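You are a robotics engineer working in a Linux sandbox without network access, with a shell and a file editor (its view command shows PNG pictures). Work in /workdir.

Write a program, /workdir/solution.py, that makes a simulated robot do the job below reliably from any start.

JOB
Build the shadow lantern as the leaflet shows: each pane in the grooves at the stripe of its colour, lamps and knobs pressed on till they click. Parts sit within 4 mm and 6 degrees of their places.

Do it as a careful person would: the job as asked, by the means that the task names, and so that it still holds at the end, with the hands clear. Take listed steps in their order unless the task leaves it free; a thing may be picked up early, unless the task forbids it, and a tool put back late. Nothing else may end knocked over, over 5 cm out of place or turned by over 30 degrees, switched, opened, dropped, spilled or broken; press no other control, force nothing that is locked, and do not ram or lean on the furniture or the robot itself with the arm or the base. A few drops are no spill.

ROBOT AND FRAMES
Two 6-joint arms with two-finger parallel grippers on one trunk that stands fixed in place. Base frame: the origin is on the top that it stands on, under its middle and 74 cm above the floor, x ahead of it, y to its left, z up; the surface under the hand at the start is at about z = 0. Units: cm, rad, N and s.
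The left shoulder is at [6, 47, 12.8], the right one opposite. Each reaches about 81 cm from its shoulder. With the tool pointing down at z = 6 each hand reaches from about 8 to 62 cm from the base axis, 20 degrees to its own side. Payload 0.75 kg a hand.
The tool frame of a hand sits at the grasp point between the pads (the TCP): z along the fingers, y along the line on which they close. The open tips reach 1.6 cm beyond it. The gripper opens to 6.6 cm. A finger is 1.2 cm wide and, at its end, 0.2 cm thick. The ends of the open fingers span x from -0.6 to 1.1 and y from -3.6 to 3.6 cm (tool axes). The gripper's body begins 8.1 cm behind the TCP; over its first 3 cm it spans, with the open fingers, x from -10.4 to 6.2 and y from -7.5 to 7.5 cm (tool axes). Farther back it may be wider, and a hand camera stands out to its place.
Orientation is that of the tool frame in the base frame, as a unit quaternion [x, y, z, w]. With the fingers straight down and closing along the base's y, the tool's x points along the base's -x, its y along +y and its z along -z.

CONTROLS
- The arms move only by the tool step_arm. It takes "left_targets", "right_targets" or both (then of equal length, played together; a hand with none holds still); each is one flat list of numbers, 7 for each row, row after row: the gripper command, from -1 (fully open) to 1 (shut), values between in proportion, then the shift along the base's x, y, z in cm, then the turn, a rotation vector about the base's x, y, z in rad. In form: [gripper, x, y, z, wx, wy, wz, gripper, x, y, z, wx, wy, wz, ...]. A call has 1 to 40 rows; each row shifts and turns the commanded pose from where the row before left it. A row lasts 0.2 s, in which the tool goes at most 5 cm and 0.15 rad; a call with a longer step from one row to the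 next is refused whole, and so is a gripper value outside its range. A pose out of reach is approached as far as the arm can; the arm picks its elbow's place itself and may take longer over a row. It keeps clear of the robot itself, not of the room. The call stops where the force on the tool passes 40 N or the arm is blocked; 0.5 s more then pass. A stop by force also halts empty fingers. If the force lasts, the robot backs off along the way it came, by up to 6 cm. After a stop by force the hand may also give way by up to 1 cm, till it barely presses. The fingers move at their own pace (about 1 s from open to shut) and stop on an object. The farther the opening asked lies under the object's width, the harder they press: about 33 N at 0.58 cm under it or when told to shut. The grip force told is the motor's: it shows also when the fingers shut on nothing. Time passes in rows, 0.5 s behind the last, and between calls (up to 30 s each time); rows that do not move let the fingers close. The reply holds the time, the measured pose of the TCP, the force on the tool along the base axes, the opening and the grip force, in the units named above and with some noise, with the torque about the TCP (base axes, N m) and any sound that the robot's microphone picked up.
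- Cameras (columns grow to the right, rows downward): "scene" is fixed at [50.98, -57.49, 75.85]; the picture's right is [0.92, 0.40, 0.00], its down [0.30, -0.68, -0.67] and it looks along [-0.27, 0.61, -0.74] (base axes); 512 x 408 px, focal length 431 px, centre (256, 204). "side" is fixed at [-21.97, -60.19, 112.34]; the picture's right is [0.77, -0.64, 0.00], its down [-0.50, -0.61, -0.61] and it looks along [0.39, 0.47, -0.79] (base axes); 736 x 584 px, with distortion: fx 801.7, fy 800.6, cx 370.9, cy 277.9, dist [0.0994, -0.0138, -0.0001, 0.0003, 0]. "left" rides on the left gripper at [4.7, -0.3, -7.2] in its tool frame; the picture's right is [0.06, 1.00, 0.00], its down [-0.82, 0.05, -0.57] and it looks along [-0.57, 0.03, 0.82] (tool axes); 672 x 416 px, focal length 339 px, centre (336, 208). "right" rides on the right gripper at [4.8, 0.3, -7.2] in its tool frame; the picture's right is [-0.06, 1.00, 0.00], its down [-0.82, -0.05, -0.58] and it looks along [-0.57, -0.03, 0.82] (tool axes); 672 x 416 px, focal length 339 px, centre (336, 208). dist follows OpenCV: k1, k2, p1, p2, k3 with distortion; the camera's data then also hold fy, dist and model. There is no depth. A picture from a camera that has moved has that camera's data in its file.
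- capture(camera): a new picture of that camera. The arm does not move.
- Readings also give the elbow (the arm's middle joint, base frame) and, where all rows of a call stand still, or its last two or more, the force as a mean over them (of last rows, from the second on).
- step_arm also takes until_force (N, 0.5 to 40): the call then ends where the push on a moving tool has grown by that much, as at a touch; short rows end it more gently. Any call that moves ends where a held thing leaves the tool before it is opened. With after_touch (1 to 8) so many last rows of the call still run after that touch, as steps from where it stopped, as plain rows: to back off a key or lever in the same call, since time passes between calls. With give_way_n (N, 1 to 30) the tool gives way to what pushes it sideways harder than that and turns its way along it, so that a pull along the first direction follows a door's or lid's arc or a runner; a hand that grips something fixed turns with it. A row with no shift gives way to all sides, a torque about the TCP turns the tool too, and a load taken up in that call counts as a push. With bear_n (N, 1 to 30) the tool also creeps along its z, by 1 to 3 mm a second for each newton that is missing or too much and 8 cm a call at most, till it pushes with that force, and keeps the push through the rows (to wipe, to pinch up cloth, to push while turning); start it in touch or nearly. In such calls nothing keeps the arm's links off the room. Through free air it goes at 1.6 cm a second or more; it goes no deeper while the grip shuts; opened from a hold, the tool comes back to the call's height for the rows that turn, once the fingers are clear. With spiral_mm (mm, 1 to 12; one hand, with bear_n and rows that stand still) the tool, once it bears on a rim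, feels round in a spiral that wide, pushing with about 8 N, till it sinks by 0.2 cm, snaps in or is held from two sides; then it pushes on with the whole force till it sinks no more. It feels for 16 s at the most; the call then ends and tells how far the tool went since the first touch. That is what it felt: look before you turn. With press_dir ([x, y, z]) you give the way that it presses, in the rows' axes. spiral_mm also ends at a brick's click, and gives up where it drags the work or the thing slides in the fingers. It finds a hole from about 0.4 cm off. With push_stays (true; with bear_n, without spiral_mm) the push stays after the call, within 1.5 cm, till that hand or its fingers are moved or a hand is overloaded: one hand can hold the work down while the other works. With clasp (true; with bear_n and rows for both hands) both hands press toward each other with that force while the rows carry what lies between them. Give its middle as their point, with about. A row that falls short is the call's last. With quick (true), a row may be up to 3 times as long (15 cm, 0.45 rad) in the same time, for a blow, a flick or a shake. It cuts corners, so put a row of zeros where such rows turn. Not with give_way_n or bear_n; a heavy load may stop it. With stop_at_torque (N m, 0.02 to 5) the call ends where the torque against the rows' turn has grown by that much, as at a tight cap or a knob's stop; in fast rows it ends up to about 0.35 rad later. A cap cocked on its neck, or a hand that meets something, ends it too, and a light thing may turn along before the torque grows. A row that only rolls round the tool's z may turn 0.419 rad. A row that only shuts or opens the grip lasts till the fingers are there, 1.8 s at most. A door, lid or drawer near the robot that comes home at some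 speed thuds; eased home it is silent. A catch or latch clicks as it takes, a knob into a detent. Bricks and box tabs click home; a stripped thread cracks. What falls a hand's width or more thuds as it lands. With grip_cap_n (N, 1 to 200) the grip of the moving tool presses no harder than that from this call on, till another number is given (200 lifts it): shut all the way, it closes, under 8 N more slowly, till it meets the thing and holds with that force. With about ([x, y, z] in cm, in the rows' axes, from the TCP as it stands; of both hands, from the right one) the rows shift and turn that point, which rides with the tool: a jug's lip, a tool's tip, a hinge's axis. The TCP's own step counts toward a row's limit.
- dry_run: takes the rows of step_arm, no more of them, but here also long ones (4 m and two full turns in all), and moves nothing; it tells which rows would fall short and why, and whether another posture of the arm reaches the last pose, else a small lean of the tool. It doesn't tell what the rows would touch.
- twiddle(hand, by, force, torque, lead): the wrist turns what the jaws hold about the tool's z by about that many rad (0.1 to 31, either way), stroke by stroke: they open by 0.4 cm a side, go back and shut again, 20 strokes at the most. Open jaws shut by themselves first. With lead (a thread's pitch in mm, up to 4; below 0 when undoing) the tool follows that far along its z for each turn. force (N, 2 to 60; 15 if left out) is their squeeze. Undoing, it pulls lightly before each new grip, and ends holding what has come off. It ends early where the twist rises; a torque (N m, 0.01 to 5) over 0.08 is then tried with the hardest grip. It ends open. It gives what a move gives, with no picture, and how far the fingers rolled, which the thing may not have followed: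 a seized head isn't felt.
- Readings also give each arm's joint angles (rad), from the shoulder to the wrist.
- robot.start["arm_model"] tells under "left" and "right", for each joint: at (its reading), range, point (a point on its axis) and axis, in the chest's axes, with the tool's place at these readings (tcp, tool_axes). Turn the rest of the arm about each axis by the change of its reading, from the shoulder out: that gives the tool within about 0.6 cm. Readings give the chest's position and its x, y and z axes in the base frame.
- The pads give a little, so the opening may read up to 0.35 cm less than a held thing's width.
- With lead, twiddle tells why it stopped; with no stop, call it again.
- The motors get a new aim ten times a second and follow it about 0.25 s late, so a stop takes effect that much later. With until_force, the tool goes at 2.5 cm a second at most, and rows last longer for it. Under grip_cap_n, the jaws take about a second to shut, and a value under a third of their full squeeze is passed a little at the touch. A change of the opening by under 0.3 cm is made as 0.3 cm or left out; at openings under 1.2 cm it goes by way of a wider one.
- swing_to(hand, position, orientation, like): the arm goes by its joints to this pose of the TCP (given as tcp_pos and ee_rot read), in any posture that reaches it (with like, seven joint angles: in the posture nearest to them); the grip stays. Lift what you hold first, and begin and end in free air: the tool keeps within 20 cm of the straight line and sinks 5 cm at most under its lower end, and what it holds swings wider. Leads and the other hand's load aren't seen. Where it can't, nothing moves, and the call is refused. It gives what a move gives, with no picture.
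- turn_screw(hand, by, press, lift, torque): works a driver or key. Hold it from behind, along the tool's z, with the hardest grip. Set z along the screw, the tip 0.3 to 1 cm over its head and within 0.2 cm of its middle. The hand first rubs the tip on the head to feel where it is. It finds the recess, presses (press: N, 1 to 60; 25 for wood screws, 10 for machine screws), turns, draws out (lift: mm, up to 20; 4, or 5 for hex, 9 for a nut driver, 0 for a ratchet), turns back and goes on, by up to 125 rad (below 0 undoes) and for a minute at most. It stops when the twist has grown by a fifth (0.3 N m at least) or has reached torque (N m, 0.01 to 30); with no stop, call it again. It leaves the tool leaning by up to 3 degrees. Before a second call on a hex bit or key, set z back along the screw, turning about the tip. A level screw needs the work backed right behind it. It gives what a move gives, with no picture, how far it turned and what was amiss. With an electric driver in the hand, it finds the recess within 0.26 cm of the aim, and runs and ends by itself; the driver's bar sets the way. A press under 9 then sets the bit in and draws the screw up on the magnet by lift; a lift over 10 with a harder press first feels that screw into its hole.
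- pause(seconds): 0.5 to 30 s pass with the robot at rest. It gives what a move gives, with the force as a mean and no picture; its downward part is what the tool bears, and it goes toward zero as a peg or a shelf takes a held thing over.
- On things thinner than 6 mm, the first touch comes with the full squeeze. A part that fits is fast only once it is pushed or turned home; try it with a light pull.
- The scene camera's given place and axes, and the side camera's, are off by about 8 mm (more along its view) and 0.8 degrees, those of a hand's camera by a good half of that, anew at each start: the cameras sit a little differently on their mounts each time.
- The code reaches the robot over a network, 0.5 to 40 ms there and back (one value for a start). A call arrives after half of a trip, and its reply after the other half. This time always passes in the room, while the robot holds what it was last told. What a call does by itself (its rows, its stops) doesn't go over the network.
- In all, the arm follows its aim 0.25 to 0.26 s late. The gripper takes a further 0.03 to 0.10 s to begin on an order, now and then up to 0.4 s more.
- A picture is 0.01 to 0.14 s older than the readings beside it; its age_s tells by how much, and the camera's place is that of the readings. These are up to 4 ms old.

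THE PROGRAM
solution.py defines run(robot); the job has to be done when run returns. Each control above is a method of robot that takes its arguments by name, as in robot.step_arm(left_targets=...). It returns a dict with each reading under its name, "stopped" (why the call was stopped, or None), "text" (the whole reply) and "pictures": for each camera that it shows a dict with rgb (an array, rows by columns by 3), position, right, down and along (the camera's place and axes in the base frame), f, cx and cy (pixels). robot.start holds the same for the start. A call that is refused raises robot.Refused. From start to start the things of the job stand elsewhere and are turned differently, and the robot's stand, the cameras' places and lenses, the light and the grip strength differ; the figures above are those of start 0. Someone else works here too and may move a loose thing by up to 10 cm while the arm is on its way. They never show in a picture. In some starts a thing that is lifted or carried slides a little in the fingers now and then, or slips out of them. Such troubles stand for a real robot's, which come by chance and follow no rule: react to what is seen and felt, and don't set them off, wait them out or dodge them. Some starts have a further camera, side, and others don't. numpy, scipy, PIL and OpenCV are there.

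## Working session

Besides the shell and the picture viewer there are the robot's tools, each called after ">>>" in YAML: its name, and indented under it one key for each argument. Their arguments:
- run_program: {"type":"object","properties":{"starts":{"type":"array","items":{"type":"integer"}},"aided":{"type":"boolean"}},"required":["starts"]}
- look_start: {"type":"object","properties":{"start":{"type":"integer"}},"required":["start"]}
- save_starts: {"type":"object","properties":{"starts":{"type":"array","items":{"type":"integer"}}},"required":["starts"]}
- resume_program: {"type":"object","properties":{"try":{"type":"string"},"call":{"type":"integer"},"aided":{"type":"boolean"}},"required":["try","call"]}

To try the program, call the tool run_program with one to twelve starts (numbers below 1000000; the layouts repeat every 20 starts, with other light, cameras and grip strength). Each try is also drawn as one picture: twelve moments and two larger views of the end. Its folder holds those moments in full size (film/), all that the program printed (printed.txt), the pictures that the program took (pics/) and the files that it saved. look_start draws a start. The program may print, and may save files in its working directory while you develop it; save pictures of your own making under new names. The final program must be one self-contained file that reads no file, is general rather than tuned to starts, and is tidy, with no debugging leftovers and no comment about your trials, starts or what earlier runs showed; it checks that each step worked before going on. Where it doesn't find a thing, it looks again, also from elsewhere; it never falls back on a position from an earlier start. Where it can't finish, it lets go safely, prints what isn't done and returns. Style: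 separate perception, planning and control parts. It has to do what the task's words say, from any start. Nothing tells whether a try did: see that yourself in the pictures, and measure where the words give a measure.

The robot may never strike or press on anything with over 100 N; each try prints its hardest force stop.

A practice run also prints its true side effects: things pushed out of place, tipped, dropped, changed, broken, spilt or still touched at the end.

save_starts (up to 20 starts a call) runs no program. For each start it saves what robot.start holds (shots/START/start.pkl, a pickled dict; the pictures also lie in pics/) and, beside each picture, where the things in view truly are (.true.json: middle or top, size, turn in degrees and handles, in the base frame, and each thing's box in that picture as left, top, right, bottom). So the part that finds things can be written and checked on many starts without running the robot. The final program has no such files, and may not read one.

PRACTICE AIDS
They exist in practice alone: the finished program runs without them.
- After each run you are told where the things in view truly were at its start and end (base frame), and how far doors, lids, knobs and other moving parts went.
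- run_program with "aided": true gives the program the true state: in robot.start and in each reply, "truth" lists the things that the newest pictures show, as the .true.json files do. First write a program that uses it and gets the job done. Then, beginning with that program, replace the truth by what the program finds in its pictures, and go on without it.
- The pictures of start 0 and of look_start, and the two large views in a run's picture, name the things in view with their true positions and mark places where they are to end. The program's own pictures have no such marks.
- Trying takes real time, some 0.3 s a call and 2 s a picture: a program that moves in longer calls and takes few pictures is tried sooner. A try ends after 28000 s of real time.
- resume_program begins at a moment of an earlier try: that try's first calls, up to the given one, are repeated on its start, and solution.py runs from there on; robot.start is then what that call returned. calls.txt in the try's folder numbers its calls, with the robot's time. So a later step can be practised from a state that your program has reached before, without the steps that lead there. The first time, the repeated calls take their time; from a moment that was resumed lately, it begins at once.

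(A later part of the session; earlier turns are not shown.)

```bash
cd /workdir; cat src/g_scene.py
```

```text
# ======================================================================================
# Perception 4: the scene, and finding things in it
# ======================================================================================

AREAS = {"base": ((10, 42), (-14, 10)), "right": ((7, 52), (-48, -6)), "left": ((7, 52), (-2, 44))}
STRIPES = np.array(list(itertools.product((-6.18, 6.18), np.linspace(-3, 3, 7), [DECK + 0.12])))
PANE_MARGINS = np.array(list(itertools.product((-0.26, 0.26), (-1.3, -0.7, 0, 0.7, 1.3), (8.4, 8.8, 9.2))))
SLIDE = np.array([0.3, 0.02, 0.4, 0.004, 0.06, 0.004])  # how far a part may slide between the pads
SHOVE = spread(0.5, 0.05, 0.3, 2.5)                     # how far a touch may move what stands free
SLIP = spread(0.4, 0.4, 2.5, 2.5)                       # how far a part may sit beside its slot or seat
ROUGH = spread(0.5, 0.06, 0.3, 2)                       # how well a sweep places what stands as the kit comes
BASE_DOUBT = spread(1.0, 0.06, 0.3, 4)                  # the same before the arms' errors are known
SWINGS = np.outer(np.linspace(-0.8, 0.8, 9), np.eye(6)[4])
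LEANS = np.array([np.r_[0, 0, 0, 0.18 * ring * heading(2 * np.pi * k / (5 * ring or 1))]
                  for ring in range(4) for k in range(5 * ring or 1)])
SEEN = 0.55   # the share of a thing's edges that must be found where it is expected
CLEAR = 0.63  # and where it is searched for


def pooled(sightings):
    """Joins sightings, each a share of found edge points and their count, into one."""
    shares, counts = np.reshape(list(sightings), (-1, 2)).T
    return shares @ counts / max(counts.sum(), 1), counts.sum()


def convincing(sightings, least_share=SEEN, least_points=30):
    share, points = pooled(sightings)
    return points >= least_points and share >= least_share


def refuting(sightings):
    share, points = pooled(sightings)
    return points >= 60 and share < SEEN - 0.1


class Thing:
    """Something that stands on the table, sits on another thing or is held by an arm."""

    def __init__(self, kind):
        self.kind, self.parent, self.pose, self.offset = kind, None, None, None

    @property
    def held(self):
        return isinstance(self.parent, Arm)

    @property
    def mounted(self):
        return isinstance(self.parent, Thing) and self.parent.kind is BASE

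    @property
    def loose(self):
        return self.parent is None and bool(self.kind.pinches)

    @property
    def unrest(self):
        """How far it may be from a guessed place after a move or a fall."""
        return spread(0.5, 0.5, 5, 4) if self.kind.pinches else spread(0.5, 0.2, 1, 3)

    @property
    def seat(self):
        """The nearest place on the base that the leaflet gives for its kind."""
        seats = [seat[:3, 3] for step in LEAFLET for kind, seat in step if kind is self.kind]
        return min(seats, key=lambda seat: np.linalg.norm(seat - self.on_parent[:3, 3]))

    @property
    def sits_right(self):
        return np.linalg.norm(self.on_parent[:3, 3] - self.seat) < 0.35 and lean_of(self.on_parent) < 5 * DEG

    def chain(self, stances=None):
        if self.held:
            above = stances[self.parent] if stances else self.parent.chain()
        else:
            above = self.parent.chain(stances) if self.parent else ()
        return above + (self.pose, self.offset)

    @property
    def T(self):
        return composed(self.chain())

    @property
    def shape(self):
        if self.held and self.kind.soft:
            return self.kind.shape.squashed((self.parent.gap + PAD_GIVE) / self.kind.width)
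        return self.kind.shape

    @property
    def on_parent(self):
        return self.pose.T @ self.offset.T

    @property
    def middle(self):
        corners = self.kind.shape.corners
        return apply(self.T, (corners.min(0) + corners.max(0)) / 2)

    def hull(self):
        return self.kind.shape.hull.at(self.T)


class Scene:
    """All that is known of the arms and the things."""

    def __init__(self, robot):
        self.robot, self.belief = robot, Belief()
        self.arms = {hand: Arm(hand, self.belief, robot.start) for hand in SHOULDERS}
        self.things, self.base, self.surveyed, self.depth = [], None, False, 36

    def other(self, arm):
        return next(other for other in self.arms.values() if other is not arm)

    def on(self, parent):
        return [thing for thing in self.things if thing.parent is parent]

    def put(self, thing, T, deviations, parent=None, offset=np.eye(4)):
        """Enters a thing at an uncertain pose on its parent, followed by a fixed offset."""
        self.belief.drop(thing.pose)
        thing.parent, thing.pose, thing.offset = parent, self.belief.add(T, deviations), Pose(offset)
        if thing not in self.things:
            self.things.append(thing)
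        return thing

    def forget(self, thing):
        for child in self.on(thing):
            self.forget(child)
        self.belief.drop(thing.pose)
        self.things.remove(thing)

    def photograph(self, arm):
        picture = self.robot.capture(camera=arm.hand)["pictures"][arm.hand]
        arm.q = backward(arm.hand, camera_pose(picture) @ inverse(arm.nominal_mount))
        return self._shot(picture, arm, {each: each.stance() for each in self.arms.values()})

    def imagine(self, arm, q):
        """The shot, without a picture, that an arm would take in some posture."""
        other = self.other(arm)
        return self._shot(arm.lens, arm, {arm: arm.chain(q), other: other.stance()})

    def _shot(self, picture, arm, stances):
        shot = Shot(picture, stances[arm] + (arm.mount,))
        shot.arm, shot.stances = arm, stances
        shot.bodies = [item for each, chain in stances.items() for item in each.items(chain, each is arm)]
        return shot

    def stage(self, shots, subjects):
        """Fills the shots with all that is known; the subjects (things, or an arm for its fingers) are fitted."""
        for shot in shots:
            shot.items = shot.bodies + [Item(t.shape, t.chain(shot.stances), owner=t) for t in self.things]
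            for item in shot.items:
                item.fitted = item.owner in subjects

    def study(self, shots, subjects, method=Fit):
        """Corrects the belief by the subjects that are seen. Gives each one's share of found edges and their count."""
        subjects, found = list(subjects), {}
        while subjects:
            self.stage(shots, subjects)
            fit = method(self.belief, shots)
            found.update({subject: fit.share(subject) for subject in subjects})
            doubtful = [subject for subject in subjects if found[subject][1] and found[subject][0] < SEEN]
            if not doubtful:
                self.belief.accept(fit)
                break
            subjects.remove(min(doubtful, key=found.get))
        return found

    def regain(self, part, shots):
        """Looks for a part that may have swung far between the pads, or hangs askew over its seat; says if found."""
        memory = self.belief.remember()
        self.belief.loosen(part.pose, SLIDE if part.held else 1.5 * SLIP)
        self.stage(shots, [part])
        starts = SWINGS if part.held else [np.zeros(6), *LEANS + 0.7 * part.kind.entry * np.eye(6)[2]]
        fit = search_from(part.pose, starts, self.belief, shots)
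        print("      regain", np.round(fit.share(part), 2), twist_between(memory[0][part.pose], part.pose.T))  # DBG
        found = convincing([fit.share(part)], SEEN + 0.15)
        if found:
            self.belief.accept(fit)
        else:
            self.belief.recall(memory)
        return found

    def before_leaflet(self, area):
        """The part of an area that lies before the leaflet, whose pictures look much like the parts."""
        (near, far), across = area
        return (min(near, self.depth), min(far, self.depth + 1)), across

    def vacant(self, hull, allowed=0.3):
        return all(hull.distance(thing.hull(), 1) > -allowed for thing in self.things)

    def find(self, kind, shots, area, count=1, doubt=ROUGH, rest=None, least_points=25):
        """Looks for free things of a kind, as the kit comes or in another resting pose; enters the sure ones."""
        self.stage(shots, ())
        doubt = doubt * (1, 1, 1, 1, 1, bool(kind.period))
        rest, found = upright(z=kind.rest) if rest is None else rest, []
        pitch = 0.3 if np.ptp(kind.shape.corners, axis=0).max() < 4 else 0.45
        for x, y, yaw in sweep(shots, kind.shape, rest, kind.period, area, pitch):
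            if len(found) < count and self.vacant(kind.shape.hull.at(upright(x, y, 0, yaw) @ rest)):
                thing = self.put(Thing(kind), upright(x, y, 0, yaw), doubt, None, rest)
                sighting = self.study(shots, [thing], search)[thing]
                print("   ", kind.name, np.round([x, y], 1), np.round(sighting, 2))  # DBG
                if convincing([sighting], CLEAR, least_points):
                    found.append(thing)
                else:
                    self.forget(thing)
        return found

    @contextmanager
    def without(self, thing):
        """Takes a thing and all that is on it out of the scene for a while; nothing learnt meanwhile stays."""
        things, memory = self.things, self.belief.remember()
        self.things = [other for other in things if thing not in (other, other.parent)]
        yield
        for double in set(self.things) - set(things):
            self.forget(double)
        self.things = things
        self.belief.recall(memory)

    def guesses(self, thing, shots, reach):
        """Doubles of a thing that was moved or fell, at places near its last one; the likeliest first."""
        kind, load = thing.kind, [(part.shape, part.on_parent) for part in self.on(thing)]
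        shape = Shape.joined([(thing.shape, np.eye(4))] + load)
        ways = [(upright(z=(kind.rest + TRAY / 2) / 2), 2 * np.pi if load else kind.period)]
        if kind.pinches and kind.width < shape.corners[:, 2].max():
            ways.append((upright(z=TRAY / 2) @ kind.lying, 2 * np.pi))
        area, found = self.before_leaflet([(middle - reach, middle + reach) for middle in thing.middle[:2]]), {}
        for rest, period in ways:
            with self.without(thing):
                likeness = Kind(kind.name, shape, kind.hand, period, 0)
                found.update(self.study(shots, self.find(likeness, shots, area, 2, thing.unrest, rest, 12)))
        return sorted(found, key=found.get, reverse=True)

    def relocate(self, thing, double, shots):
        """Enters a thing at its double's place if the shots bear that out; says whether they do."""
        with self.without(thing):
            self.put(double, double.pose.T, thing.unrest, None, double.offset.T)
            sighting = self.study(shots, [double], search)[double]
        print("    relocate", thing.kind.name, np.round(sighting, 2), double.middle, round(np.degrees(lean_of(double.T))))  # DBG
        found = convincing([sighting], CLEAR, 40)
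        if found:
            self.put(thing, double.pose.T, 0.6 * thing.unrest, None, double.offset.T)
        return found

    def find_stand(self, stand, shots, area):
        """Looks for a stand and enters it with the parts in its slots."""
        holder = next(iter(self.find(stand.filled(), shots, area)), None)
        if holder:
            holder.kind = stand
            self.depth = max(self.depth, *(thing.hull().high[:, 0].max() for thing in (holder, self.base)))
            parts = [self.put(Thing(stand.kinds[0]), slot, spread(0.06, 0.04, 1, 1), holder) for slot in stand.slots]
            if len(stand.kinds) > 1:
                parts.sort(key=lambda part: self.yellowness(part, PANE_MARGINS, shots))
                print("      ", [round(self.yellowness(part, PANE_MARGINS, shots), 2) for part in parts])  # DBG
                for part in parts[len(parts) // 2:]:
                    part.kind = stand.kinds[1]
            found = self.study(shots, parts)  # ALT self.study(shots, parts)
            print("      ", [(p.kind.name, np.round(v, 2)) for p, v in found.items()])  # DBG
        return holder

    def find_base(self, shots):
        """Looks for the base and makes sure that its yellow stripes lie along its x."""
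        self.base = base = next(iter(self.find(BASE, shots, AREAS["base"], doubt=BASE_DOUBT)), None)
        if base: print("    stripes", self.yellowness(base, STRIPES, shots), self.yellowness(base, STRIPES[:, [1, 0, 2]], shots))  # DBG
        if base and self.yellowness(base, STRIPES, shots) < self.yellowness(base, STRIPES[:, [1, 0, 2]], shots):
            self.put(base, base.T @ upright(yaw=np.pi / 2), BASE_DOUBT)
            self.study(shots, [base])
        return base

    def yellowness(self, thing, points, shots):
        """How yellow rather than red a thing looks behind these points just off its surface."""
        self.stage(shots, ())
        values = []
        for shot in shots:
            shot.freeze()
            seen = apply(inverse(shot.T) @ thing.T, points)
            pixels = shot.pixels(seen)
            values += list((sample(shot.log, pixels[None])[0] @ (-1, 1, 0))[shot.inside(pixels) & ~shot.hidden(seen)])
        return np.median(values or [0])
```

```bash
cd /workdir; cat src/h_planning.py src/i_drive.py
```

```text
# ======================================================================================
# Planning: free space, routes, viewpoints and grasps
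# ======================================================================================

PINCH = np.array([0.35, 0, 1.0])  # the middle of the pads in the tool's frame
ROOM = 1.6                        # the gap kept on the way
HUBS = ((25, 22, 28, 0.9), (30, 35, 27, 0.4), (24, 8, 33, 1.1), (22, 25, 38, 0.9))  # x, y, z, azimuth, left arm
TRUNK = Solid(list(itertools.product((-5.5, 5.5), (-5.5, 5.5), (0, 12))))
MAST = Solid([(x + lean, y, z) for x, y in itertools.product((-3.5, 3.5), repeat=2)
              for lean, z in ((0, 12), (-19, 70))])
TURRETS = [Solid(list(itertools.product((x - 5, x + 5), (y - 5, y + 5), (0, 16)))) for x, y, _ in SHOULDERS.values()]
CABINET = Solid(list(itertools.product((12.5, 90), (-100, -56.5), (0, 90))))  # past the table's right end
UNSEEN = Solid(list(itertools.product((8, 50), (-48, 42), (0, 16))))


def table_solid(level):
    return Solid(list(itertools.product((-60, 120), (-120, 120), (-20, level))))


def leaflet_solid(foot):
    """The leaflet leans back from just behind the parts."""
    return Solid([(foot + x, y, z) for y in (-45, 45) for x, z in ((0, 0), (14.4, 32), (30, 32), (30, 0))])


def finger_hull(gap):
    return Hull.joined([shape.hull.at(upright(y=side * gap / 2)) for side, shape in FINGERS.items()])


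class Space:
    """The room that one arm has among the things and the other arm, as they are now."""

    def __init__(self, scene, arm, without=(), alone=False):
        self.arm, other = arm, scene.other(arm)
        standing = [thing for thing in scene.things if not thing.held and thing not in without]
        level = np.clip(min([TRAY] + [thing.hull().low[:, 2].min() + 0.05 for thing in without]), 0, TRAY)
        furniture = [table_solid(level), leaflet_solid(scene.depth + 2), TRUNK, MAST, *TURRETS, CABINET]
        furniture += [UNSEEN] * (not scene.surveyed)
        self.fixed = Hull.joined([Hull.of(furniture)] + [thing.hull() for thing in standing])
        self.hand = self._loaded(scene, arm)
        self.other = None if alone else self._body(other, self._loaded(scene, other), other.q)

    @staticmethod
    def _loaded(scene, arm):
        load = [part.kind.shape.hull.at(part.on_parent) for part in scene.on(arm)]
        return Hull.joined([finger_hull(arm.gap), PALM.hull] + load)

    @staticmethod
    def _body(arm, hand, q):
        chain = arm.chain(q)
        return Hull.joined([hand.at(composed(chain)), FOREARM.hull.at(composed(chain[:8])),
                            ELBOW.hull.at(composed(chain[:6]))])

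    def clearance(self, q, hand=None, limit=ROOM):
        body = self._body(self.arm, hand or self.hand, q)
        gap = body.distance(self.fixed, limit)
        return gap if self.other is None else min(gap, body.distance(self.other, limit + 2) - 2)

    def _detours(self, q):
        T = self.arm.pose(q)
        inward = unit((SHOULDERS[self.arm.hand] - T[:3, 3]) * (1, 1, 0))
        steps = ((4, 0), (9, 0), (15, 3), (4, 8), (12, 12), (20, 16))
        return [self.arm.joints_for(shifted(T, rise * UP + back * inward)) for rise, back in steps]

    def _waypoints(self, start, goal):
        """Batches of postures to pass through: first drawn back from both ends, then ever more scattered."""
        side, chance = np.sign(SHOULDERS[self.arm.hand][1]), np.random.default_rng(0)
        hubs = [rigid(tool_turn(-side * azimuth, 0.4), (x, side * y, z)) for x, y, z, azimuth in HUBS]
        yield self._detours(start) + self._detours(goal) + [self.arm.joints_for(T) for T in hubs] + self.arm.trail[-8:]
        yield [end + (side * swing, 0, -lift, 0, 0, 0) for end in (start, goal)
               for swing in (0, 0.25, 0.5, 0.75) for lift in (0.2, 0.45, 0.7)]
        for scale in (0.1, 0.2):
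            yield [end + scale * chance.normal((0, -0.5, -0.5, 0, 0, 0)) for end in (start, goal) for _ in range(16)]

    def route(self, goal):
        """Postures that lead to the goal with room to spare, by the cheapest way that proves free, if any."""
        nodes = [self.arm.q, goal]
        ends = [(self.arm.pose(q)[:3, 3], self.clearance(q)) for q in nodes]

        def roomy(q):
            tool = self.arm.pose(q)[:3, 3]
            needed = min(ROOM, *(gap + 0.2 * np.linalg.norm(tool - end) for end, gap in ends)) - 0.1
            return outreach(q) > 1.5 and self.clearance(q) > needed

        @lru_cache(None)
        def length(i, j):
            return stride(self.arm.hand, nodes[i], nodes[j])

        @lru_cache(None)
        def free(i, j):
            count = int(length(i, j) / 1.2) + 1
            coarse_first = sorted(range(1, count), key=lambda k: -(k & -k))
            return all(roomy(nodes[i] + (nodes[j] - nodes[i]) * k / count) for k in coarse_first)

        for batch in self._waypoints(*nodes):
            nodes += [q for q in batch if q is not None and within_range(q) and roomy(q)]
            queue, reached = [(0.0, 0.0, (0,))], set()
            while queue:
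                _, cost, way = heapq.heappop(queue)
                if way[-1] in reached or len(way) > 1 and not free(*way[-2:]):
                    continue
                if way[-1] == 1:
                    return [nodes[k] for k in way[1:]]
                reached.add(way[-1])
                for k in set(range(len(nodes))) - reached:
                    further = cost + 4 + length(way[-1], k)
                    heapq.heappush(queue, (further + length(k, 1), further, way + (k,)))
        return None


def stride(hand, a, b):
    """How far the tool goes between two postures, with a turn counted at the hand's length."""
    step = twist_between(forward(hand, a), forward(hand, b))
    return max(np.linalg.norm(step[:3]), 28 * np.linalg.norm(step[3:]), 25 * np.abs(b - a).max())


def bearing(arm, point):
    x, y, _ = point - SHOULDERS[arm.hand]
    return np.arctan2(y, x)


def viewpoint(arm, target, swing, tilt, distance):
    """The posture that shows the target over the fingertips; swing and tilt are in degrees."""
    R = tool_turn(bearing(arm, target) + swing * DEG, tilt * DEG)
    eye = target - distance * R @ rot_y(-22 * DEG) @ UP
    return arm.joints_for(rigid(R, eye - R @ arm.mount.T[:3, 3]))


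@dataclass
class Plan:
    arm: Arm
    part: Thing
    turn: float       # about the part's axis: the side from which it is taken
    pinch: np.ndarray  # the pads' middle and the tool's axes, in the part's frame so turned
    seat: np.ndarray   # on the base, turned to suit the arm
    lift: float        # how far the part must rise to come free
    cost: float
    origin: np.ndarray = None  # the part's pose when it was taken
    views: list = field(default_factory=list)  # the other arm's postures from which it has been measured
    clicked: bool = False

    @property
    def grip(self):
        """The part's pose in the tool's frame, as planned."""
        return rigid(None, PINCH) @ inverse(self.pinch)

    @property
    def askew(self):
        """Whether the held part has slid or swung far between the pads."""
        return (np.abs(twist_between(rigid(None, PINCH), self.part.pose.T)) > (0.45, 0.6, 0.45, 0.1, 0.1, 0.1)).any()

    @property
    def fulfilled(self):
        """Whether the part is on the base and has clicked, or else sits where it should."""
        return self.part.mounted and (self.clicked if self.part.kind.press else self.part.sits_right)

    def grasp(self):
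        return self.part.T @ upright(yaw=self.turn) @ inverse(self.grip)


def backed(T, distance):
    """A tool pose drawn back and up."""
    return shifted(T, distance * unit(UP - 1.5 * T[:3, 2]))


def effort(space, fingers, poses):
    """How awkward these tool poses are: near things, near the end of the reach, or with a twisted wrist."""
    cost = 0
    for T in poses:
        q = space.arm.joints_for(T)
        if q is None:
            return np.inf
        tight, roomy = fingers.at(T).distance(space.fixed, 1.3), space.clearance(q, PALM.hull, 2.2)
        if tight < 0.1 or roomy < 0.7:
            return np.inf
        cost = max(cost, 1.5 * (1.3 - tight) ** 2 + (2.2 - roomy) ** 2 + 6 * max(0, 1 - q[2]) ** 2
                   + 6 * max(0, 0.6 - q[4]) ** 2 + 0.4 * q[3] ** 2 + 0.05 * q[5] ** 2)
    return cost


def plans_for(scene, arm, parts, seat, retreat):
    """The grasps of one arm that serve both where a part is and at the seat; a retreat makes them shallower."""
    kind = parts[0].kind
    turns = np.arange(0, 6.28, kind.period or 20 * DEG)
    spaces = {part: Space(scene, arm, [part], alone=True) for part in parts}
    wide, narrow = finger_hull(kind.opening), finger_hull(kind.release)
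    for (rank, (x, y, z, azimuth)), tilt in itertools.product(enumerate(kind.pinches), range(0, 61, 5)):
        pinch = rigid(tool_turn(azimuth, tilt * DEG), (x, y, z)) @ upright(z=-retreat)
        holds = [upright(yaw=turn) @ pinch @ rigid(None, -PINCH) for turn in turns]
        placing = [effort(spaces[parts[0]], narrow, [shifted(T, kind.clear * UP), T, backed(T, 2), backed(T, 5)])
                   for T in scene.base.T @ seat @ holds]
        for part in parts if np.isfinite(min(placing)) else ():
            lift = kind.clear if part.mounted else kind.lift
            taking = [effort(spaces[part], wide, [T, backed(T, 3), backed(T, 6), shifted(T, lift * UP)])
                      for T in part.T @ holds]
            cost = min(placing) + min(taking) + (tilt / 45) ** 2 + 0.05 * rank + 0.7 * (arm.hand != kind.hand)
            if np.isfinite(cost):
                turned_seat = seat @ upright(yaw=turns[np.argmin(placing)])
                yield Plan(arm, part, turns[np.argmin(taking)], pinch, turned_seat, lift, cost)


def plan_move(scene, parts, seat):
    for retreat in (0, 0.25, 0.45):
        plans = [plan for arm in scene.arms.values() for plan in plans_for(scene, arm, parts, seat, retreat)]
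        if plans:
            return min(plans, key=lambda plan: plan.cost)
    raise Setback(f"no grasp of the {parts[0].kind.name} suits its seat")


def widest_release(scene, plan):
    """How far the fingers may open from the held part without closing in on anything else."""
    kind, T = plan.part.kind, plan.arm.pose()
    fixed = Space(scene, plan.arm, [plan.part], alone=True).fixed

    def room(gap):
        return min(finger_hull(gap).at(backed(T, way)).distance(fixed, 0.9) for way in (0, 2))

    gaps, needed = np.arange(min(OPEN, kind.width + 3), kind.release, -0.3), 0.8 * room(kind.release)
    return next((gap for gap in gaps if room(gap) > needed > 0), kind.release)


def hosts_of(scene, kind, seat):
    """The seated parts that guide a part to its seat."""
    return [thing for thing in scene.on(scene.base)
            if thing.kind is kind.host and np.linalg.norm((thing.on_parent - seat)[:2, 3]) < kind.span + 1.5]


def mouth(scene, plan, rise=0.0):
    """The part's pose so far over the place where it begins to go in; on the way in it follows its hosts' lean."""
    kind = plan.part.kind
    T, hosts = shifted(plan.seat, (kind.entry + min(rise, 0)) * UP), hosts_of(scene, kind, plan.seat)
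    if hosts:
        level = T[2, 3] + kind.tip
        guides = np.array([apply(host.on_parent, (level - host.on_parent[2, 3]) * UP) for host in hosts]) @ (1, 1j, 0)
        nominal = np.array([host.seat for host in hosts]) @ (1, 1j, 0)
        twist = np.angle(np.vdot(nominal - nominal.mean(), guides) + 1e-6)
        T = rigid(rot_z(twist) @ T[:3, :3], (guides.mean().real, guides.mean().imag, T[2, 3]))
    return shifted(scene.base.T @ T, max(rise, 0) * UP)


def misgiving(scene, plan, information=None):
    """How unsure it is where a held part is against its seat, in cm, now or after some new information."""
    chain = plan.part.chain({plan.arm: plan.arm.stance()})
    cov = scene.belief.cov if information is None else scene.belief.informed(information)
    motions = [plan.part.kind.gauge[:5] @ scene.belief.sensitivity(host.chain(), chain)
               for host in hosts_of(scene, plan.part.kind, plan.seat) or [scene.base]]
    return np.sqrt(np.mean([np.trace(motion @ cov @ motion.T) for motion in motions]))


def ranked_views(scene, plan, subjects):
    """Postures of the other arm, each with the misgiving that its camera would leave; the best first."""
    observer, kind, belief = scene.other(plan.arm), plan.part.kind, scene.belief
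    space, target = Space(scene, observer), apply(plan.part.T, kind.tip * UP)
    views = []
    for swing, tilt, distance in itertools.product(range(-90, 91, 18), (10, 30, 48), (17, 24)):
        postures = (viewpoint(observer, target, swing, tilt, distance + kind.span / 2 + more) for more in (0, 3))
        q = next((q for q in postures if q is not None and space.clearance(q) >= ROOM), None)
        if q is None:
            continue
        shot = scene.imagine(observer, q)
        scene.stage([shot], subjects)
        information = np.zeros_like(belief.cov)
        for contour in contours_of([shot], gap=7):
            link = belief.sensitivity(shot.chain, contour.item.chain)
            information += link.T @ contour.evidence(np.full(len(contour), 0.8))[0] @ link
        views.append((misgiving(scene, plan, information), q))
    return sorted(views, key=lambda view: view[0])


# ======================================================================================
# Control 1: moving soft, sticky joints
# ======================================================================================

class Setback(Exception):
    """A step did not go as planned; it may be tried again."""


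def eased(count):
    return (1 - np.cos(np.pi * np.arange(1, count + 1) / count)) / 2


class Drive:
    """Commands one arm. A joint rests at its command less a sag and less a drag against its last motion."""

    SAG = np.array([0, -11, -7, 0, -1, 0]) * 1e-3
    DRAG = np.array([2.5, 10, 7, 3.5, 3, 3.5]) * 1e-3
    SCATTER = np.array([1.5, 2, 2.5, 2.5, 3, 3]) * 1e-3
    DRIFT = np.array([0.006, 0.018, 0.012, 0.008, 0.01, 0.01])   # of the sag, with the arm's travel
    STIFFNESS = np.array([100, 265, 290, 55, 110, 20]) * 100.0   # N cm / rad
    CROOK = np.array([0, -0.24, 0.4, 0, 0, 0])  # a straight elbow bends the right way only if the hand folds with it

    def __init__(self, robot, arm, arms):
        self.robot, self.arm, self.arms, self.hand = robot, arm, arms, arm.hand
        self.sag, self.drag = self.SAG.copy(), self.DRAG.copy()
        self.doubt = np.tile(np.diag([0.006, 0.003]) ** 2, (6, 1, 1))
        self.aim, self.adrift = forward(self.hand, arm.q + self.sag), True
        self.grip, self.sounds, self.lesson = -1.0, [], None

    def send(self, commands):
        """Plays joint commands, one for each row."""
        for first in range(0, len(commands), 40):
            rows, aims = [], [self.aim] + [forward(self.hand, c) for c in commands[first:first + 40]]
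            for a, b in zip(aims, aims[1:]):
                rows += [self.grip, *(b[:3, 3] - a[:3, 3]), *rotvec(b[:3, :3] @ a[:3, :3].T)]
            self._step(rows)
            self.aim = aims[-1]

    def _step(self, rows, **options):
        self._call(self.robot.step_arm, **{self.hand + "_targets": [float(x) for x in rows]}, **options)

    def _call(self, control, **arguments):
        try:
            reply = control(**arguments)
        except self.robot.Refused as refusal:
            raise Setback(f"a move of the {self.hand} arm was refused ({refusal})") from refusal
        for arm in self.arms:
            arm.read(reply)
        self.sounds += [line for line in reply["text"].splitlines() if line.startswith("heard")]
        if extra(reply): print("      text", extra(reply))  # DBG
        if reply["stopped"] or "out of reach" in reply["text"]:
            self.aim, self.adrift = forward(self.hand, self.arm.q), True
            raise Setback(f"the {self.hand} arm was stopped ({reply['stopped'] or 'out of reach'})")

    def _anchor(self):
        """Rows only add to the robot's own aim, so where that is not known, it is set outright to where the arm is."""
        self.adrift, aim = False, forward(self.hand, self.arm.q + self.sag)
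        self._call(self.robot.swing_to, hand=self.hand, position=aim[:3, 3].tolist(),
                   orientation=Rotation.from_matrix(aim[:3, :3]).as_quat().tolist(), like=list(self.arm.angles))
        self.aim = aim

    def _play(self, legs, free, slack=True):
        """Plays legs of postures. A free move touches nothing; with slack it ends with the joints unloaded."""
        start = last = self.arm.q
        commands, ways = [], np.zeros(6)
        for leg in legs:
            steps = np.diff([last, *leg], axis=0)
            for posture, step in zip(leg, steps):
                ways = np.where(np.abs(steps).sum(0) > 0.0015, np.sign(step), ways)
                commands.append(posture + self.sag + self.drag * ways)
            last = leg[-1]
        self.send(commands + commands[-1:] + [last + self.sag] * slack)
        self.lesson = last - self.arm.q, ways, np.abs(last - start).max()
        if free and not self.adrift:
            self.learn()

    def learn(self):
        """A Kalman update of each joint's sag and drag by how far the last move fell short."""
        shortfall, ways, travel = self.lesson
        self.doubt[:, 0, 0] += (0.0009 + self.DRIFT * travel) ** 2
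        self.doubt[:, 1, 1] += (0.0002 + 0.001 * travel) ** 2
        slope = np.c_[np.ones(6), ways]
        link = np.einsum("jab,jb->ja", self.doubt, slope)
        gain = link / ((link * slope).sum(1) + self.SCATTER ** 2 + (self.drag * (ways == 0)) ** 2)[:, None]
        self.sag += gain[:, 0] * shortfall
        self.drag = np.clip(self.drag + gain[:, 1] * shortfall, 0.001, 0.018)
        self.doubt -= gain[:, :, None] * link[:, None]

    def follow(self, path, pace=3.5):
        """Goes from posture to posture through free air, at most pace cm a row."""
        if self.adrift:
            self._anchor()
        if self.arm.q[2] < STRAIGHT + 0.08:
            path = [self.arm.q + self.CROOK, *path]
        self._play([a + eased(int(1.5 * stride(self.hand, a, b) / pace) + 2)[:, None] * (b - a)
                    for a, b in zip([self.arm.q, *path], path)], True)

    def line(self, *poses, pace=1.0, free=True, slack=True):
        """Takes the tool straight from pose to pose."""
        legs = []
        for a, b in zip([self.arm.pose(), *poses], poses):
            twist = twist_between(a, b)
            count = int(1.5 * max(np.linalg.norm(twist[:3]), 20 * np.linalg.norm(twist[3:])) / pace) + 2
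            legs.append([self.arm.joints_for(nudged(a, twist * share), LEEWAY) for share in eased(count)])
            if any(q is None for q in legs[-1]):
                raise Setback(f"a straight move is beyond the {self.hand} arm's reach")
        self._play(legs, free, slack)

    def push(self, posture, point, force):
        """Bears down at a point on the tool, with each joint commanded just so far that it keeps the posture."""
        torques = -force * jacobian(self.hand, posture, point)[2]
        self._ramp(posture + self.sag + torques / self.STIFFNESS)

    def relax(self):
        self._ramp(self.arm.q + self.sag)

    def _ramp(self, command):
        start = backward(self.hand, self.aim)
        self.send([*(start + eased(4)[:, None] * (command - start)), command])

    def fingers(self, gap, squeeze=200):
        self.grip = float(np.clip(1 - 2 * gap / OPEN, -1, 1))
        self._step([self.grip, 0, 0, 0, 0, 0, 0], grip_cap_n=squeeze)
```

```bash
cd /workdir; cat src/j_survey.py src/k_builder.py
```

```text
# ======================================================================================
# Control 2: looking around
# ======================================================================================

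# Viewpoints as (swing, tilt, distance); the swing is outward for positive values.
BASE_VIEWS = [(0, 5, 34), (50, 22, 37), (-35, 8, 34), (80, 5, 33), (0, 25, 38), (25, 12, 35)]
TRAY_VIEWS = {  # each with its target
    "right": [((20, -24, 2), 20, 5, 32), ((16, -32, 2), 30, 0, 32), ((30, -32, 2), -45, 10, 33),
              ((35, -22, 4), 45, 10, 32), ((26, -22, 2), -50, 10, 33)],
    "left": [((22, 26, 2), 0, 5, 32), ((16, 32, 2), 30, 0, 32), ((18, 24, 2), -60, 0, 35),
             ((24, 16, 2), 45, 10, 33), ((37, 20, 4), 45, 15, 34), ((34, 18, 3), -30, 10, 33)]}
CLOSE_VIEWS = [(25, 15, 27), (-25, 15, 27), (0, 30, 32), (50, 30, 32)]
REST_VIEWS = [(0, 28, 43), (20, 25, 43), (0, 20, 45), (40, 20, 45)]
PARKED = np.array([0.3, -0.7, 2.0, 0, 1.3, 0])
STANDS = (PANE_RACK, POST_RACK, SPINDLE_BLOCK)
LOOSE = {DRUM: 1, FRAME: 1, WHEEL: 1, LAMP: 2, KNOB: 4}


class Surveyor:
    """Moves the cameras about to find the base and the parts."""

    def __init__(self, robot):
        self.scene = Scene(robot)
        arms = list(self.scene.arms.values())
        self.drives = {arm: Drive(robot, arm, arms) for arm in arms}

    def try_going(self, arm, q):
        """Takes an arm to a posture if there is a free way; says whether there was one."""
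        path = Space(self.scene, arm).route(q)
        if path and np.abs(q - arm.q).max() > 0.01:
            arm.trail += [arm.q, *path[:-1]]
            self.drives[arm].follow(path)
        if not path: print("  no way", arm.hand, arm.q, q)  # DBG
        return bool(path)

    def go(self, arm, q):
        if not self.try_going(arm, q):
            raise Setback(f"the {arm.hand} arm has no free way")

    def face(self, arm, target, views):
        """Brings the camera to the first of these viewpoints that is free; says whether there was one."""
        space, outward = Space(self.scene, arm), -np.sign(SHOULDERS[arm.hand][1])
        for swing, tilt, distance in views:
            q = viewpoint(arm, np.array(target, float), outward * swing, tilt, distance)
            if q is not None and space.clearance(q) >= ROOM and self.try_going(arm, q):
                return True
        return False

    def site(self):
        base = self.scene.base
        return base.middle if base else np.append(np.mean(AREAS["base"], 1), DECK)

    def rest(self, arm):
        """Draws an arm back to its own side, from where it overlooks the base."""
        if not self.face(arm, self.site(), REST_VIEWS):
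            raise Setback(f"the {arm.hand} arm cannot draw back")

    def park(self, arm):
        """Draws an arm so far out that the other one can work on its side."""
        self.go(arm, PARKED * (np.sign(-SHOULDERS[arm.hand][1]), 1, 1, 1, 1, 1))

    def sight(self, arms, thing):
        """Looks for a thing, with what it stands on or bears, about where it was; gives the sighting."""
        scene, root = self.scene, thing.parent or thing
        group = [root] + scene.on(root)
        scene.belief.loosen(root.pose, spread(0.15, 0.03, 0.2, 0.6))
        for member in group[1:] if root is not scene.base else ():
            scene.belief.loosen(member.pose, spread(0.03, 0.02, 0.4, 0.4))
        method = partial(search_with_jumps, {thing.pose: SLIP, root.pose: SHOVE})
        found = scene.study([scene.photograph(arm) for arm in arms], group, method)
        print("  spot", *[arm.hand for arm in arms], thing.kind.name, [np.round(v, 2).tolist() for v in found.values()], thing.middle)  # DBG
        if thing is root:
            return pooled(found.values())
        sighting = found.pop(thing)
        borne_out = convincing(found.values()) if root is scene.base else not refuting(found.values())
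        return sighting if borne_out else (0.0, 0)

    def inspect(self, arms, thing, *sightings):
        """Looks for a thing at its known place from one side after another, till all sightings together are sure."""
        bar = (CLEAR, 55) if thing.loose else (SEEN, 30)
        for arm, view in itertools.product(arms, CLOSE_VIEWS):
            if not convincing(sightings, *bar) and self.face(arm, thing.middle, [view]):
                sightings += (self.sight([arm], thing),)
        return convincing(sightings, *bar)

    def nearer_first(self, thing):
        return sorted(self.drives, key=lambda arm: np.linalg.norm(thing.middle - SHOULDERS[arm.hand]))

    def overlook(self, arm, places):
        """Shots of these places from high up, each from two sides."""
        return [self.scene.photograph(arm) for swing, tilt in ((25, 8), (-25, 18)) for place in places
                if self.face(arm, place, [(swing, tilt, 35), (0, tilt + 10, 40), (2 * swing, 0, 33)])]

    def seek(self, thing, arms):
        """Searches ever wider around its last place for a thing that is no longer there."""
        scene, place = self.scene, thing.middle * (1, 1, 0)
        scene.surveyed = False
        try:
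            for reach, arm in itertools.product((12, 20), arms):
                way = reach * heading(bearing(arm, place))
                shots = self.overlook(arm, [place + share * way for share in (-0.6, 0, 0.6)])
                found = any(scene.relocate(thing, double, shots + self.overlook(arm, [double.middle]))
                            for double in scene.guesses(thing, shots, reach)[:3])
                self.rest(arm)
                if found:
                    return True
            return False
        finally:
            scene.surveyed = True

    def calibrate(self, arm):
        """Learns the arm's errors from the base and the fingers as its camera sees them."""
        scene, sightings, method = self.scene, 0, partial(search_from, arm.mount, MOUNT_DEPTHS)
        for view in BASE_VIEWS:
            if sightings < 3 and self.face(arm, self.site(), [view]):
                shots = [scene.photograph(arm)]
                found = scene.study(shots, [arm], method)  # DBG
                print(arm.hand, "fingers", np.round(found[arm], 2), twist_between(arm.nominal_mount, arm.mount.T))  # DBG
                if found[arm][0] >= SEEN:  # ALT if scene.study(shots, [arm], method)[arm][0] >= SEEN:
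                    method = Fit
                if scene.base is None:
                    sightings += scene.find_base(shots) is not None
                else:
                    found = scene.study(shots, [scene.base], search)[scene.base]
                    print(arm.hand, "base", np.round(found, 2))  # DBG
                    sightings += found[0] >= SEEN
        if sightings < 2:
            raise Setback(f"the {arm.hand} camera does not find the base")

    def missing(self, arm):
        kinds = [thing.kind for thing in self.scene.things]
        lacking = {kind: count - kinds.count(kind) for kind, count in {**dict.fromkeys(STANDS, 1), **LOOSE}.items()}
        return {kind: count for kind, count in lacking.items() if kind.hand == arm.hand and count > 0}

    def scan(self, arm):
        """Looks over the arm's side, again from elsewhere while something is missing."""
        scene, shots, area = self.scene, [], AREAS[arm.hand]
        for turn in (0, 30, -25):
            if not self.missing(arm):
                break
            shots = shots[-6:] + [scene.photograph(arm) for target, swing, tilt, distance in TRAY_VIEWS[arm.hand]
                                  if self.face(arm, target, [(swing + turn, tilt, distance), (turn, 5, distance + 2)])]
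            for kind, count in self.missing(arm).items():
                if kind in STANDS:
                    scene.find_stand(kind, shots, area)
                else:
                    scene.find(kind, shots, scene.before_leaflet(area), count)

    def survey(self):
        scene = self.scene
        for hand in ("right", "left"):
            arm = scene.arms[hand]
            self.rest(scene.other(arm))
            self.calibrate(arm)
            self.scan(arm)
        scene.surveyed = True


# ======================================================================================
# Control 3: taking a part and seating it
# ======================================================================================

PECKS = (4, 6, 10)  # how often a part is lowered after each measurement from new sides


class Fitter(Surveyor):
    """Carries out a plan, step by step; a step that fails raises a Setback."""

    def reach(self, arm, *poses):
        """The posture for the first of these poses that is within reach."""
        postures = (arm.joints_for(T, leeway) for leeway in (0, LEEWAY) for T in poses)
        q = next((q for q in postures if q is not None), None)
        if q is None:
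            raise Setback(f"a pose is beyond the {arm.hand} arm's reach")
        return q

    def make_room(self, plan):
        """Takes the idle arm out of the way; the working one goes first where it hems that one in."""
        idle = self.scene.other(plan.arm)
        withdraw = self.park if idle is self.nearer_first(plan.part)[0] else self.rest
        try:
            withdraw(idle)
        except Setback:
            self.rest(plan.arm)
            withdraw(idle)
        if idle.gap < OPEN - 0.3:
            self.drives[idle].fingers(OPEN)

    def gripping(self, plan):
        kind = plan.part.kind
        return max(0.1, 0.6 * kind.width - 0.2) < plan.arm.gap < kind.width + 0.35

    def line_up(self, plan):
        """Brings the open hand before the part, anew if that turns out to stand elsewhere."""
        arm, part, seen = plan.arm, plan.part, False
        for _ in range(3):
            self.go(arm, self.reach(arm, backed(plan.grasp(), 6)))
            self.drives[arm].fingers(part.kind.opening)
            expected = inverse(arm.pose()) @ part.T
            if self.sight([arm], part)[0] < SEEN and not seen:
                if not self.inspect([arm], part):
                    break
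            elif np.linalg.norm((arm.pose() @ expected - part.T)[:2, 3]) < 0.8:
                return
            else: print("  line up again", (arm.pose() @ expected - part.T)[:3, 3])  # DBG
            seen = True
        raise Setback(f"the {part.kind.name} is not where it was")

    def take(self, plan):
        arm, kind, drive = plan.arm, plan.part.kind, self.drives[plan.arm]
        self.line_up(plan)
        self.approach(arm, backed(plan.grasp(), 2.5))
        for rise in (0, 0.25):
            drive.line(shifted(plan.grasp(), rise * UP), pace=0.8)
            print("  grasp error", twist_between(plan.grasp(), arm.pose()), end="")  # DBG
            drive.fingers(0, kind.squeeze)
            print("  gap", arm.gap, "error", twist_between(plan.grasp(), arm.pose()))  # DBG
            if self.gripping(plan):
                self.grasped(plan)
                return drive.line(shifted(arm.pose(), plan.lift * UP), free=False)
            if arm.gap < kind.width:
                break
            drive.fingers(kind.opening)
        raise Setback(f"the fingers missed the {kind.name}")

    def approach(self, arm, T):
        """Takes the tool straight to a pose, again till it comes to rest there."""
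        for within in (0.25, 0.35, 0.5):
            self.drives[arm].line(T)
            if np.linalg.norm((arm.pose() - T)[:3, 3]) < within:
                return
        raise Setback(f"the {arm.hand} hand is held up on its way")

    def grasped(self, plan):
        """Enters the part as held: the pads centre it, and along them it stays as it was."""
        plan.origin = plan.part.T @ upright(yaw=plan.turn)
        slip = inverse(plan.arm.pose()) @ plan.grasp() @ rigid(None, PINCH)
        slip = rigid(rot_y(rotvec(slip[:3, :3])[1]), slip[:3, 3] * (1, 0, 1))
        self.scene.put(plan.part, slip, plan.part.kind.grip_doubt, plan.arm, inverse(plan.pinch))

    def held_at(self, plan, rise):
        """The tool's pose with the part that far over the mouth of its seat."""
        return mouth(self.scene, plan, rise) @ inverse(plan.part.on_parent)

    def depth(self, plan):
        tip = plan.part.kind.tip * UP
        return (apply(mouth(self.scene, plan), tip) - apply(plan.part.T, tip))[2]

    def subjects(self, plan):
        return [plan.part, self.scene.base] + hosts_of(self.scene, plan.part.kind, plan.seat)

    def look(self, plan, arms, subjects=None):
        """Measures the held part, which may have slid, and what it goes onto; gives their sightings."""
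        scene, part = self.scene, plan.part
        if not self.gripping(plan):
            raise Setback(f"the {part.kind.name} has left the fingers")
        shots, subjects = [scene.photograph(arm) for arm in arms], subjects or self.subjects(plan)
        found = scene.study(shots, subjects, partial(search_with_jumps, {part.pose: SLIDE, scene.base.pose: SHOVE}))
        if found[part][0] < SEEN and found[part][1] > 60 and scene.regain(part, shots):
            found[part] = SEEN, found[part][1]
        print("  look", *[arm.hand for arm in arms], [np.round(v, 2).tolist() for v in found.values()], "doubt %.3f" % misgiving(scene, plan), "grip", twist_between(rigid(None, PINCH), part.pose.T), "off", self.off(plan))  # DBG
        surroundings = [sighting for subject, sighting in found.items() if subject is not part]
        if refuting(surroundings) and not convincing([self.sight(self.drives, scene.base)]):
            raise Setback("the base is not where it was")
        return found

    def bring(self, plan):
        scene, arm, kind = self.scene, plan.arm, plan.part.kind
        if refuting([self.sight([scene.other(arm)], scene.base)]):
            raise Setback("the base is not where it was")
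        self.go(arm, self.reach(arm, *(self.held_at(plan, kind.clear - kind.entry + more) for more in (0.5, 0, -0.4))))
        scene.belief.loosen(plan.part.pose, 0.5 * kind.grip_doubt)
        scene.belief.loosen(scene.base.pose, spread(0.05, 0, 0, 0.3))
        self.look(plan, [arm])
        self.drives[arm].line(self.held_at(plan, kind.perch))

    def observe(self, plan):
        """Measures the held part against its seat with both hands' cameras, from as many sides as help."""
        scene, observer, part = self.scene, self.scene.other(plan.arm), plan.part
        looks = [self.look(plan, [plan.arm])]
        for count in range(3):
            doubt = misgiving(scene, plan)
            if count and doubt < 0.03:
                break
            ranked = ranked_views(scene, plan, self.subjects(plan))
            views = [q for hope, q in ranked if hope < 0.85 * doubt or not count]
            views.sort(key=lambda q: any(np.abs(q - used).max() < 0.25 for used in plan.views))
            if not any(self.try_going(observer, q) for q in views[:6]):
                break
            plan.views.append(observer.q)
            looks.append(self.look(plan, [observer]))
        seen = {subject for found in looks for subject, (share, _) in found.items() if share >= SEEN}
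        if part not in seen or len(seen) < 2 or refuting(found[part] for found in looks):
            raise Setback(f"the {part.kind.name} is not seen over its seat")

    def unsettle(self, plan, much=1.0):
        """Allows for touches, which may have shifted the held part, its hosts and the base."""
        belief = self.scene.belief
        belief.loosen(plan.part.pose, much * plan.part.kind.grip_doubt * (0.5, 0.2, 0.5, 0.4, 0.8, 0.4))
        belief.loosen(self.scene.base.pose, much * spread(0.04, 0, 0, 0.25))
        for host in self.subjects(plan)[2:]:
            belief.loosen(host.pose, much * spread(0.015, 0, 0.2, 0.7))

    def keep_in_sight(self, plan, subjects=None):
        if self.look(plan, self.drives, subjects)[plan.part][0] < SEEN:
            raise Setback(f"the {plan.part.kind.name} is no longer seen in the fingers")

    def look_again(self, plan):
        self.unsettle(plan)
        self.keep_in_sight(plan)

    def hover(self, plan, offset, rise=0.35, within=0.1):
        """Brings the part down to a spot over the mouth of its seat, again till it comes to rest there."""
        high, low = (shifted(self.held_at(plan, rise + more), offset) for more in (0.55, 0))
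        tip = apply(plan.part.on_parent, plan.part.kind.tip * UP)
        for count in range(5):
            self.drives[plan.arm].line(*[high] * int(-self.depth(plan) < rise + 0.35), low, pace=0.5, slack=False)
            miss = apply(plan.arm.pose(), tip) - apply(low, tip)
            print("    hover", (10 * miss).round(1), end="")  # DBG
            if np.linalg.norm(miss * (1, 1, 0.4)) < within + 0.02 * count:
                break
        print()  # DBG

    def caught(self, plan):
        """Whether the held part has swung or slid, as a wide one does unfelt where it is held up."""
        kind, before = plan.part.kind, plan.part.pose.T
        self.keep_in_sight(plan, [plan.part])
        slip = np.abs(twist_between(before, plan.part.pose.T))
        return slip[4] > max(0.04, 0.3 / (kind.lever + kind.width / 2)) or slip[2] > 0.3

    def sink(self, plan, offset):
        """Lowers the part in short steps till something bears it; gives how far it then is over its seat."""
        arm, drive, entry, borne = plan.arm, self.drives[plan.arm], plan.part.kind.entry, False
        unladen, depth = arm.force[2], self.depth(plan)
        goal = depth
        while not borne and depth < entry:
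            goal = max(0.22, goal + 0.15, min(depth + np.clip(0.6 * depth, 0.3, 1.0), entry + 0.25))
            drive.line(shifted(self.held_at(plan, -goal), offset), pace=0.5, free=False, slack=False)
            before, depth = depth, self.depth(plan)
            pressing = arm.force[2] > unladen + 3.5 and (depth < 0.2 or depth < before + 0.08)
            borne = goal - depth > (0.12 if pressing else 0.35 if depth < 0.2 else 0.62)
            print("      sink %.2f" % goal, self.off(plan), "F %.1f" % (arm.force[2] - unladen))  # DBG
            if plan.part.kind.wide and before < 0.5 <= depth and self.caught(plan):
                return entry
            if 1 < depth < entry - 2.5 and goal - depth < 0.25:
                drive.learn()
        return entry - depth

    def peck(self, plan, pecks):
        """Lowers the part in a widening pattern, with a fresh look now and then; says whether it went home."""
        kind, drive, jammed = plan.part.kind, self.drives[plan.arm], False
        if kind.perch > 2:
            self.hover(plan, np.zeros(3), kind.perch - 0.4, 0.18)
        for count in range(pecks):
            if jammed or count and count % (2 if kind.lever > 3 else 3) == 0:
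                drive.line(self.held_at(plan, 1.0), pace=0.5, free=not jammed)
                self.look_again(plan)
            offset = 0.06 * np.sqrt(max(0, count - 1)) * heading(2.4 * (count + pecks))
            print("   peck", count, (10 * offset[:2]).round(1), end="")  # DBG
            self.hover(plan, offset)
            left = self.sink(plan, offset)
            jammed = kind.home < left < kind.entry - 0.35
            if jammed:
                drive.relax()
                self.look_again(plan)
                left = self.sink(plan, 0 * offset)
            if left < kind.home:
                return True
            if kind.steady and plan.askew:
                raise Setback(f"the {kind.name} has slid in the fingers")
        return False

    def insert(self, plan):
        """Measures and pecks in rounds till the part is down at its seat."""
        for pecks in PECKS:
            self.observe(plan)
            mark(self, plan, "over")  # DBG
            if self.peck(plan, pecks):
                return
            self.drives[plan.arm].line(self.held_at(plan, plan.part.kind.perch), pace=0.5, free=False)
            self.unsettle(plan, 2)
            plan.arm.wander(1)
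        raise Setback(f"the {plan.part.kind.name} does not find its seat")

    def press(self, plan):
        """Pushes harder and harder till the part clicks."""
        arm, drive, posture = plan.arm, self.drives[plan.arm], plan.arm.q
        foot = (forward(arm.hand, posture) @ plan.part.on_parent)[:3, 3]
        for force in range(10, plan.part.kind.press + 1, 5):
            drive.push(posture, foot, force)
            print("    push", force, self.off(plan), "F", arm.force)  # DBG
            if any(word in sound for sound in drive.sounds for word in ("snap", "click")):
                plan.clicked = True
                return
        raise Setback(f"the {plan.part.kind.name} does not click")

    def let_go(self, plan):
        """Opens wide: the hand may spring aside once it is free, and a finger that rubs would lift the part."""
        drive = self.drives[plan.arm]
        drive.relax()
        drive.fingers(widest_release(self.scene, plan))

    def back_off(self, arm):
        """Draws the open fingers off a part, and then as far back as the arm reaches."""
        near, *far = (backed(arm.pose(), way) for way in (2, 5, 4, 3))
        self.drives[arm].line(near, pace=0.6)
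        self.drives[arm].line(next((T for T in far if arm.joints_for(T, LEEWAY) is not None), near))

    def seat(self, plan):
        """Brings the held part to its seat and leaves it there."""
        self.bring(plan)
        self.drives[plan.arm].sounds.clear()
        self.insert(plan)
        if plan.part.kind.press:
            self.press(plan)
        self.let_go(plan)
        self.presume_seated(plan)
        self.back_off(plan.arm)

    def presume_seated(self, plan):
        """Enters the part at its seat, for the cameras to bear out or to correct."""
        self.scene.put(plan.part, plan.seat, spread(0.04, 0.15, 0.2, 2 * bool(plan.part.kind.period)), self.scene.base)

    def confirm(self, plan):
        """Checks with both cameras that the part sits where it should."""
        part = plan.part
        sighting = self.sight(self.drives, part)
        print("  confirm", np.round(sighting, 2), twist_between(plan.seat, part.on_parent))  # DBG
        if not self.inspect([plan.arm, self.scene.other(plan.arm)], part, sighting):
            raise Setback(f"the {part.kind.name} is not seen at its seat")
        if not part.sits_right:
            self.presume_seated(plan)  # so that the next look, from elsewhere, judges afresh
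            raise Setback(f"the {part.kind.name} does not seem to sit right")
        mark(self, plan, "done")  # DBG

    def off(self, plan):  # DBG
        tip, M, T = plan.part.kind.tip * UP, mouth(self.scene, plan), plan.part.T  # DBG
        return np.r_[10 * (apply(T, tip) - apply(M, tip)), 1000 * rotvec(T[:3, :3] @ M[:3, :3].T)].round(1)  # DBG
```

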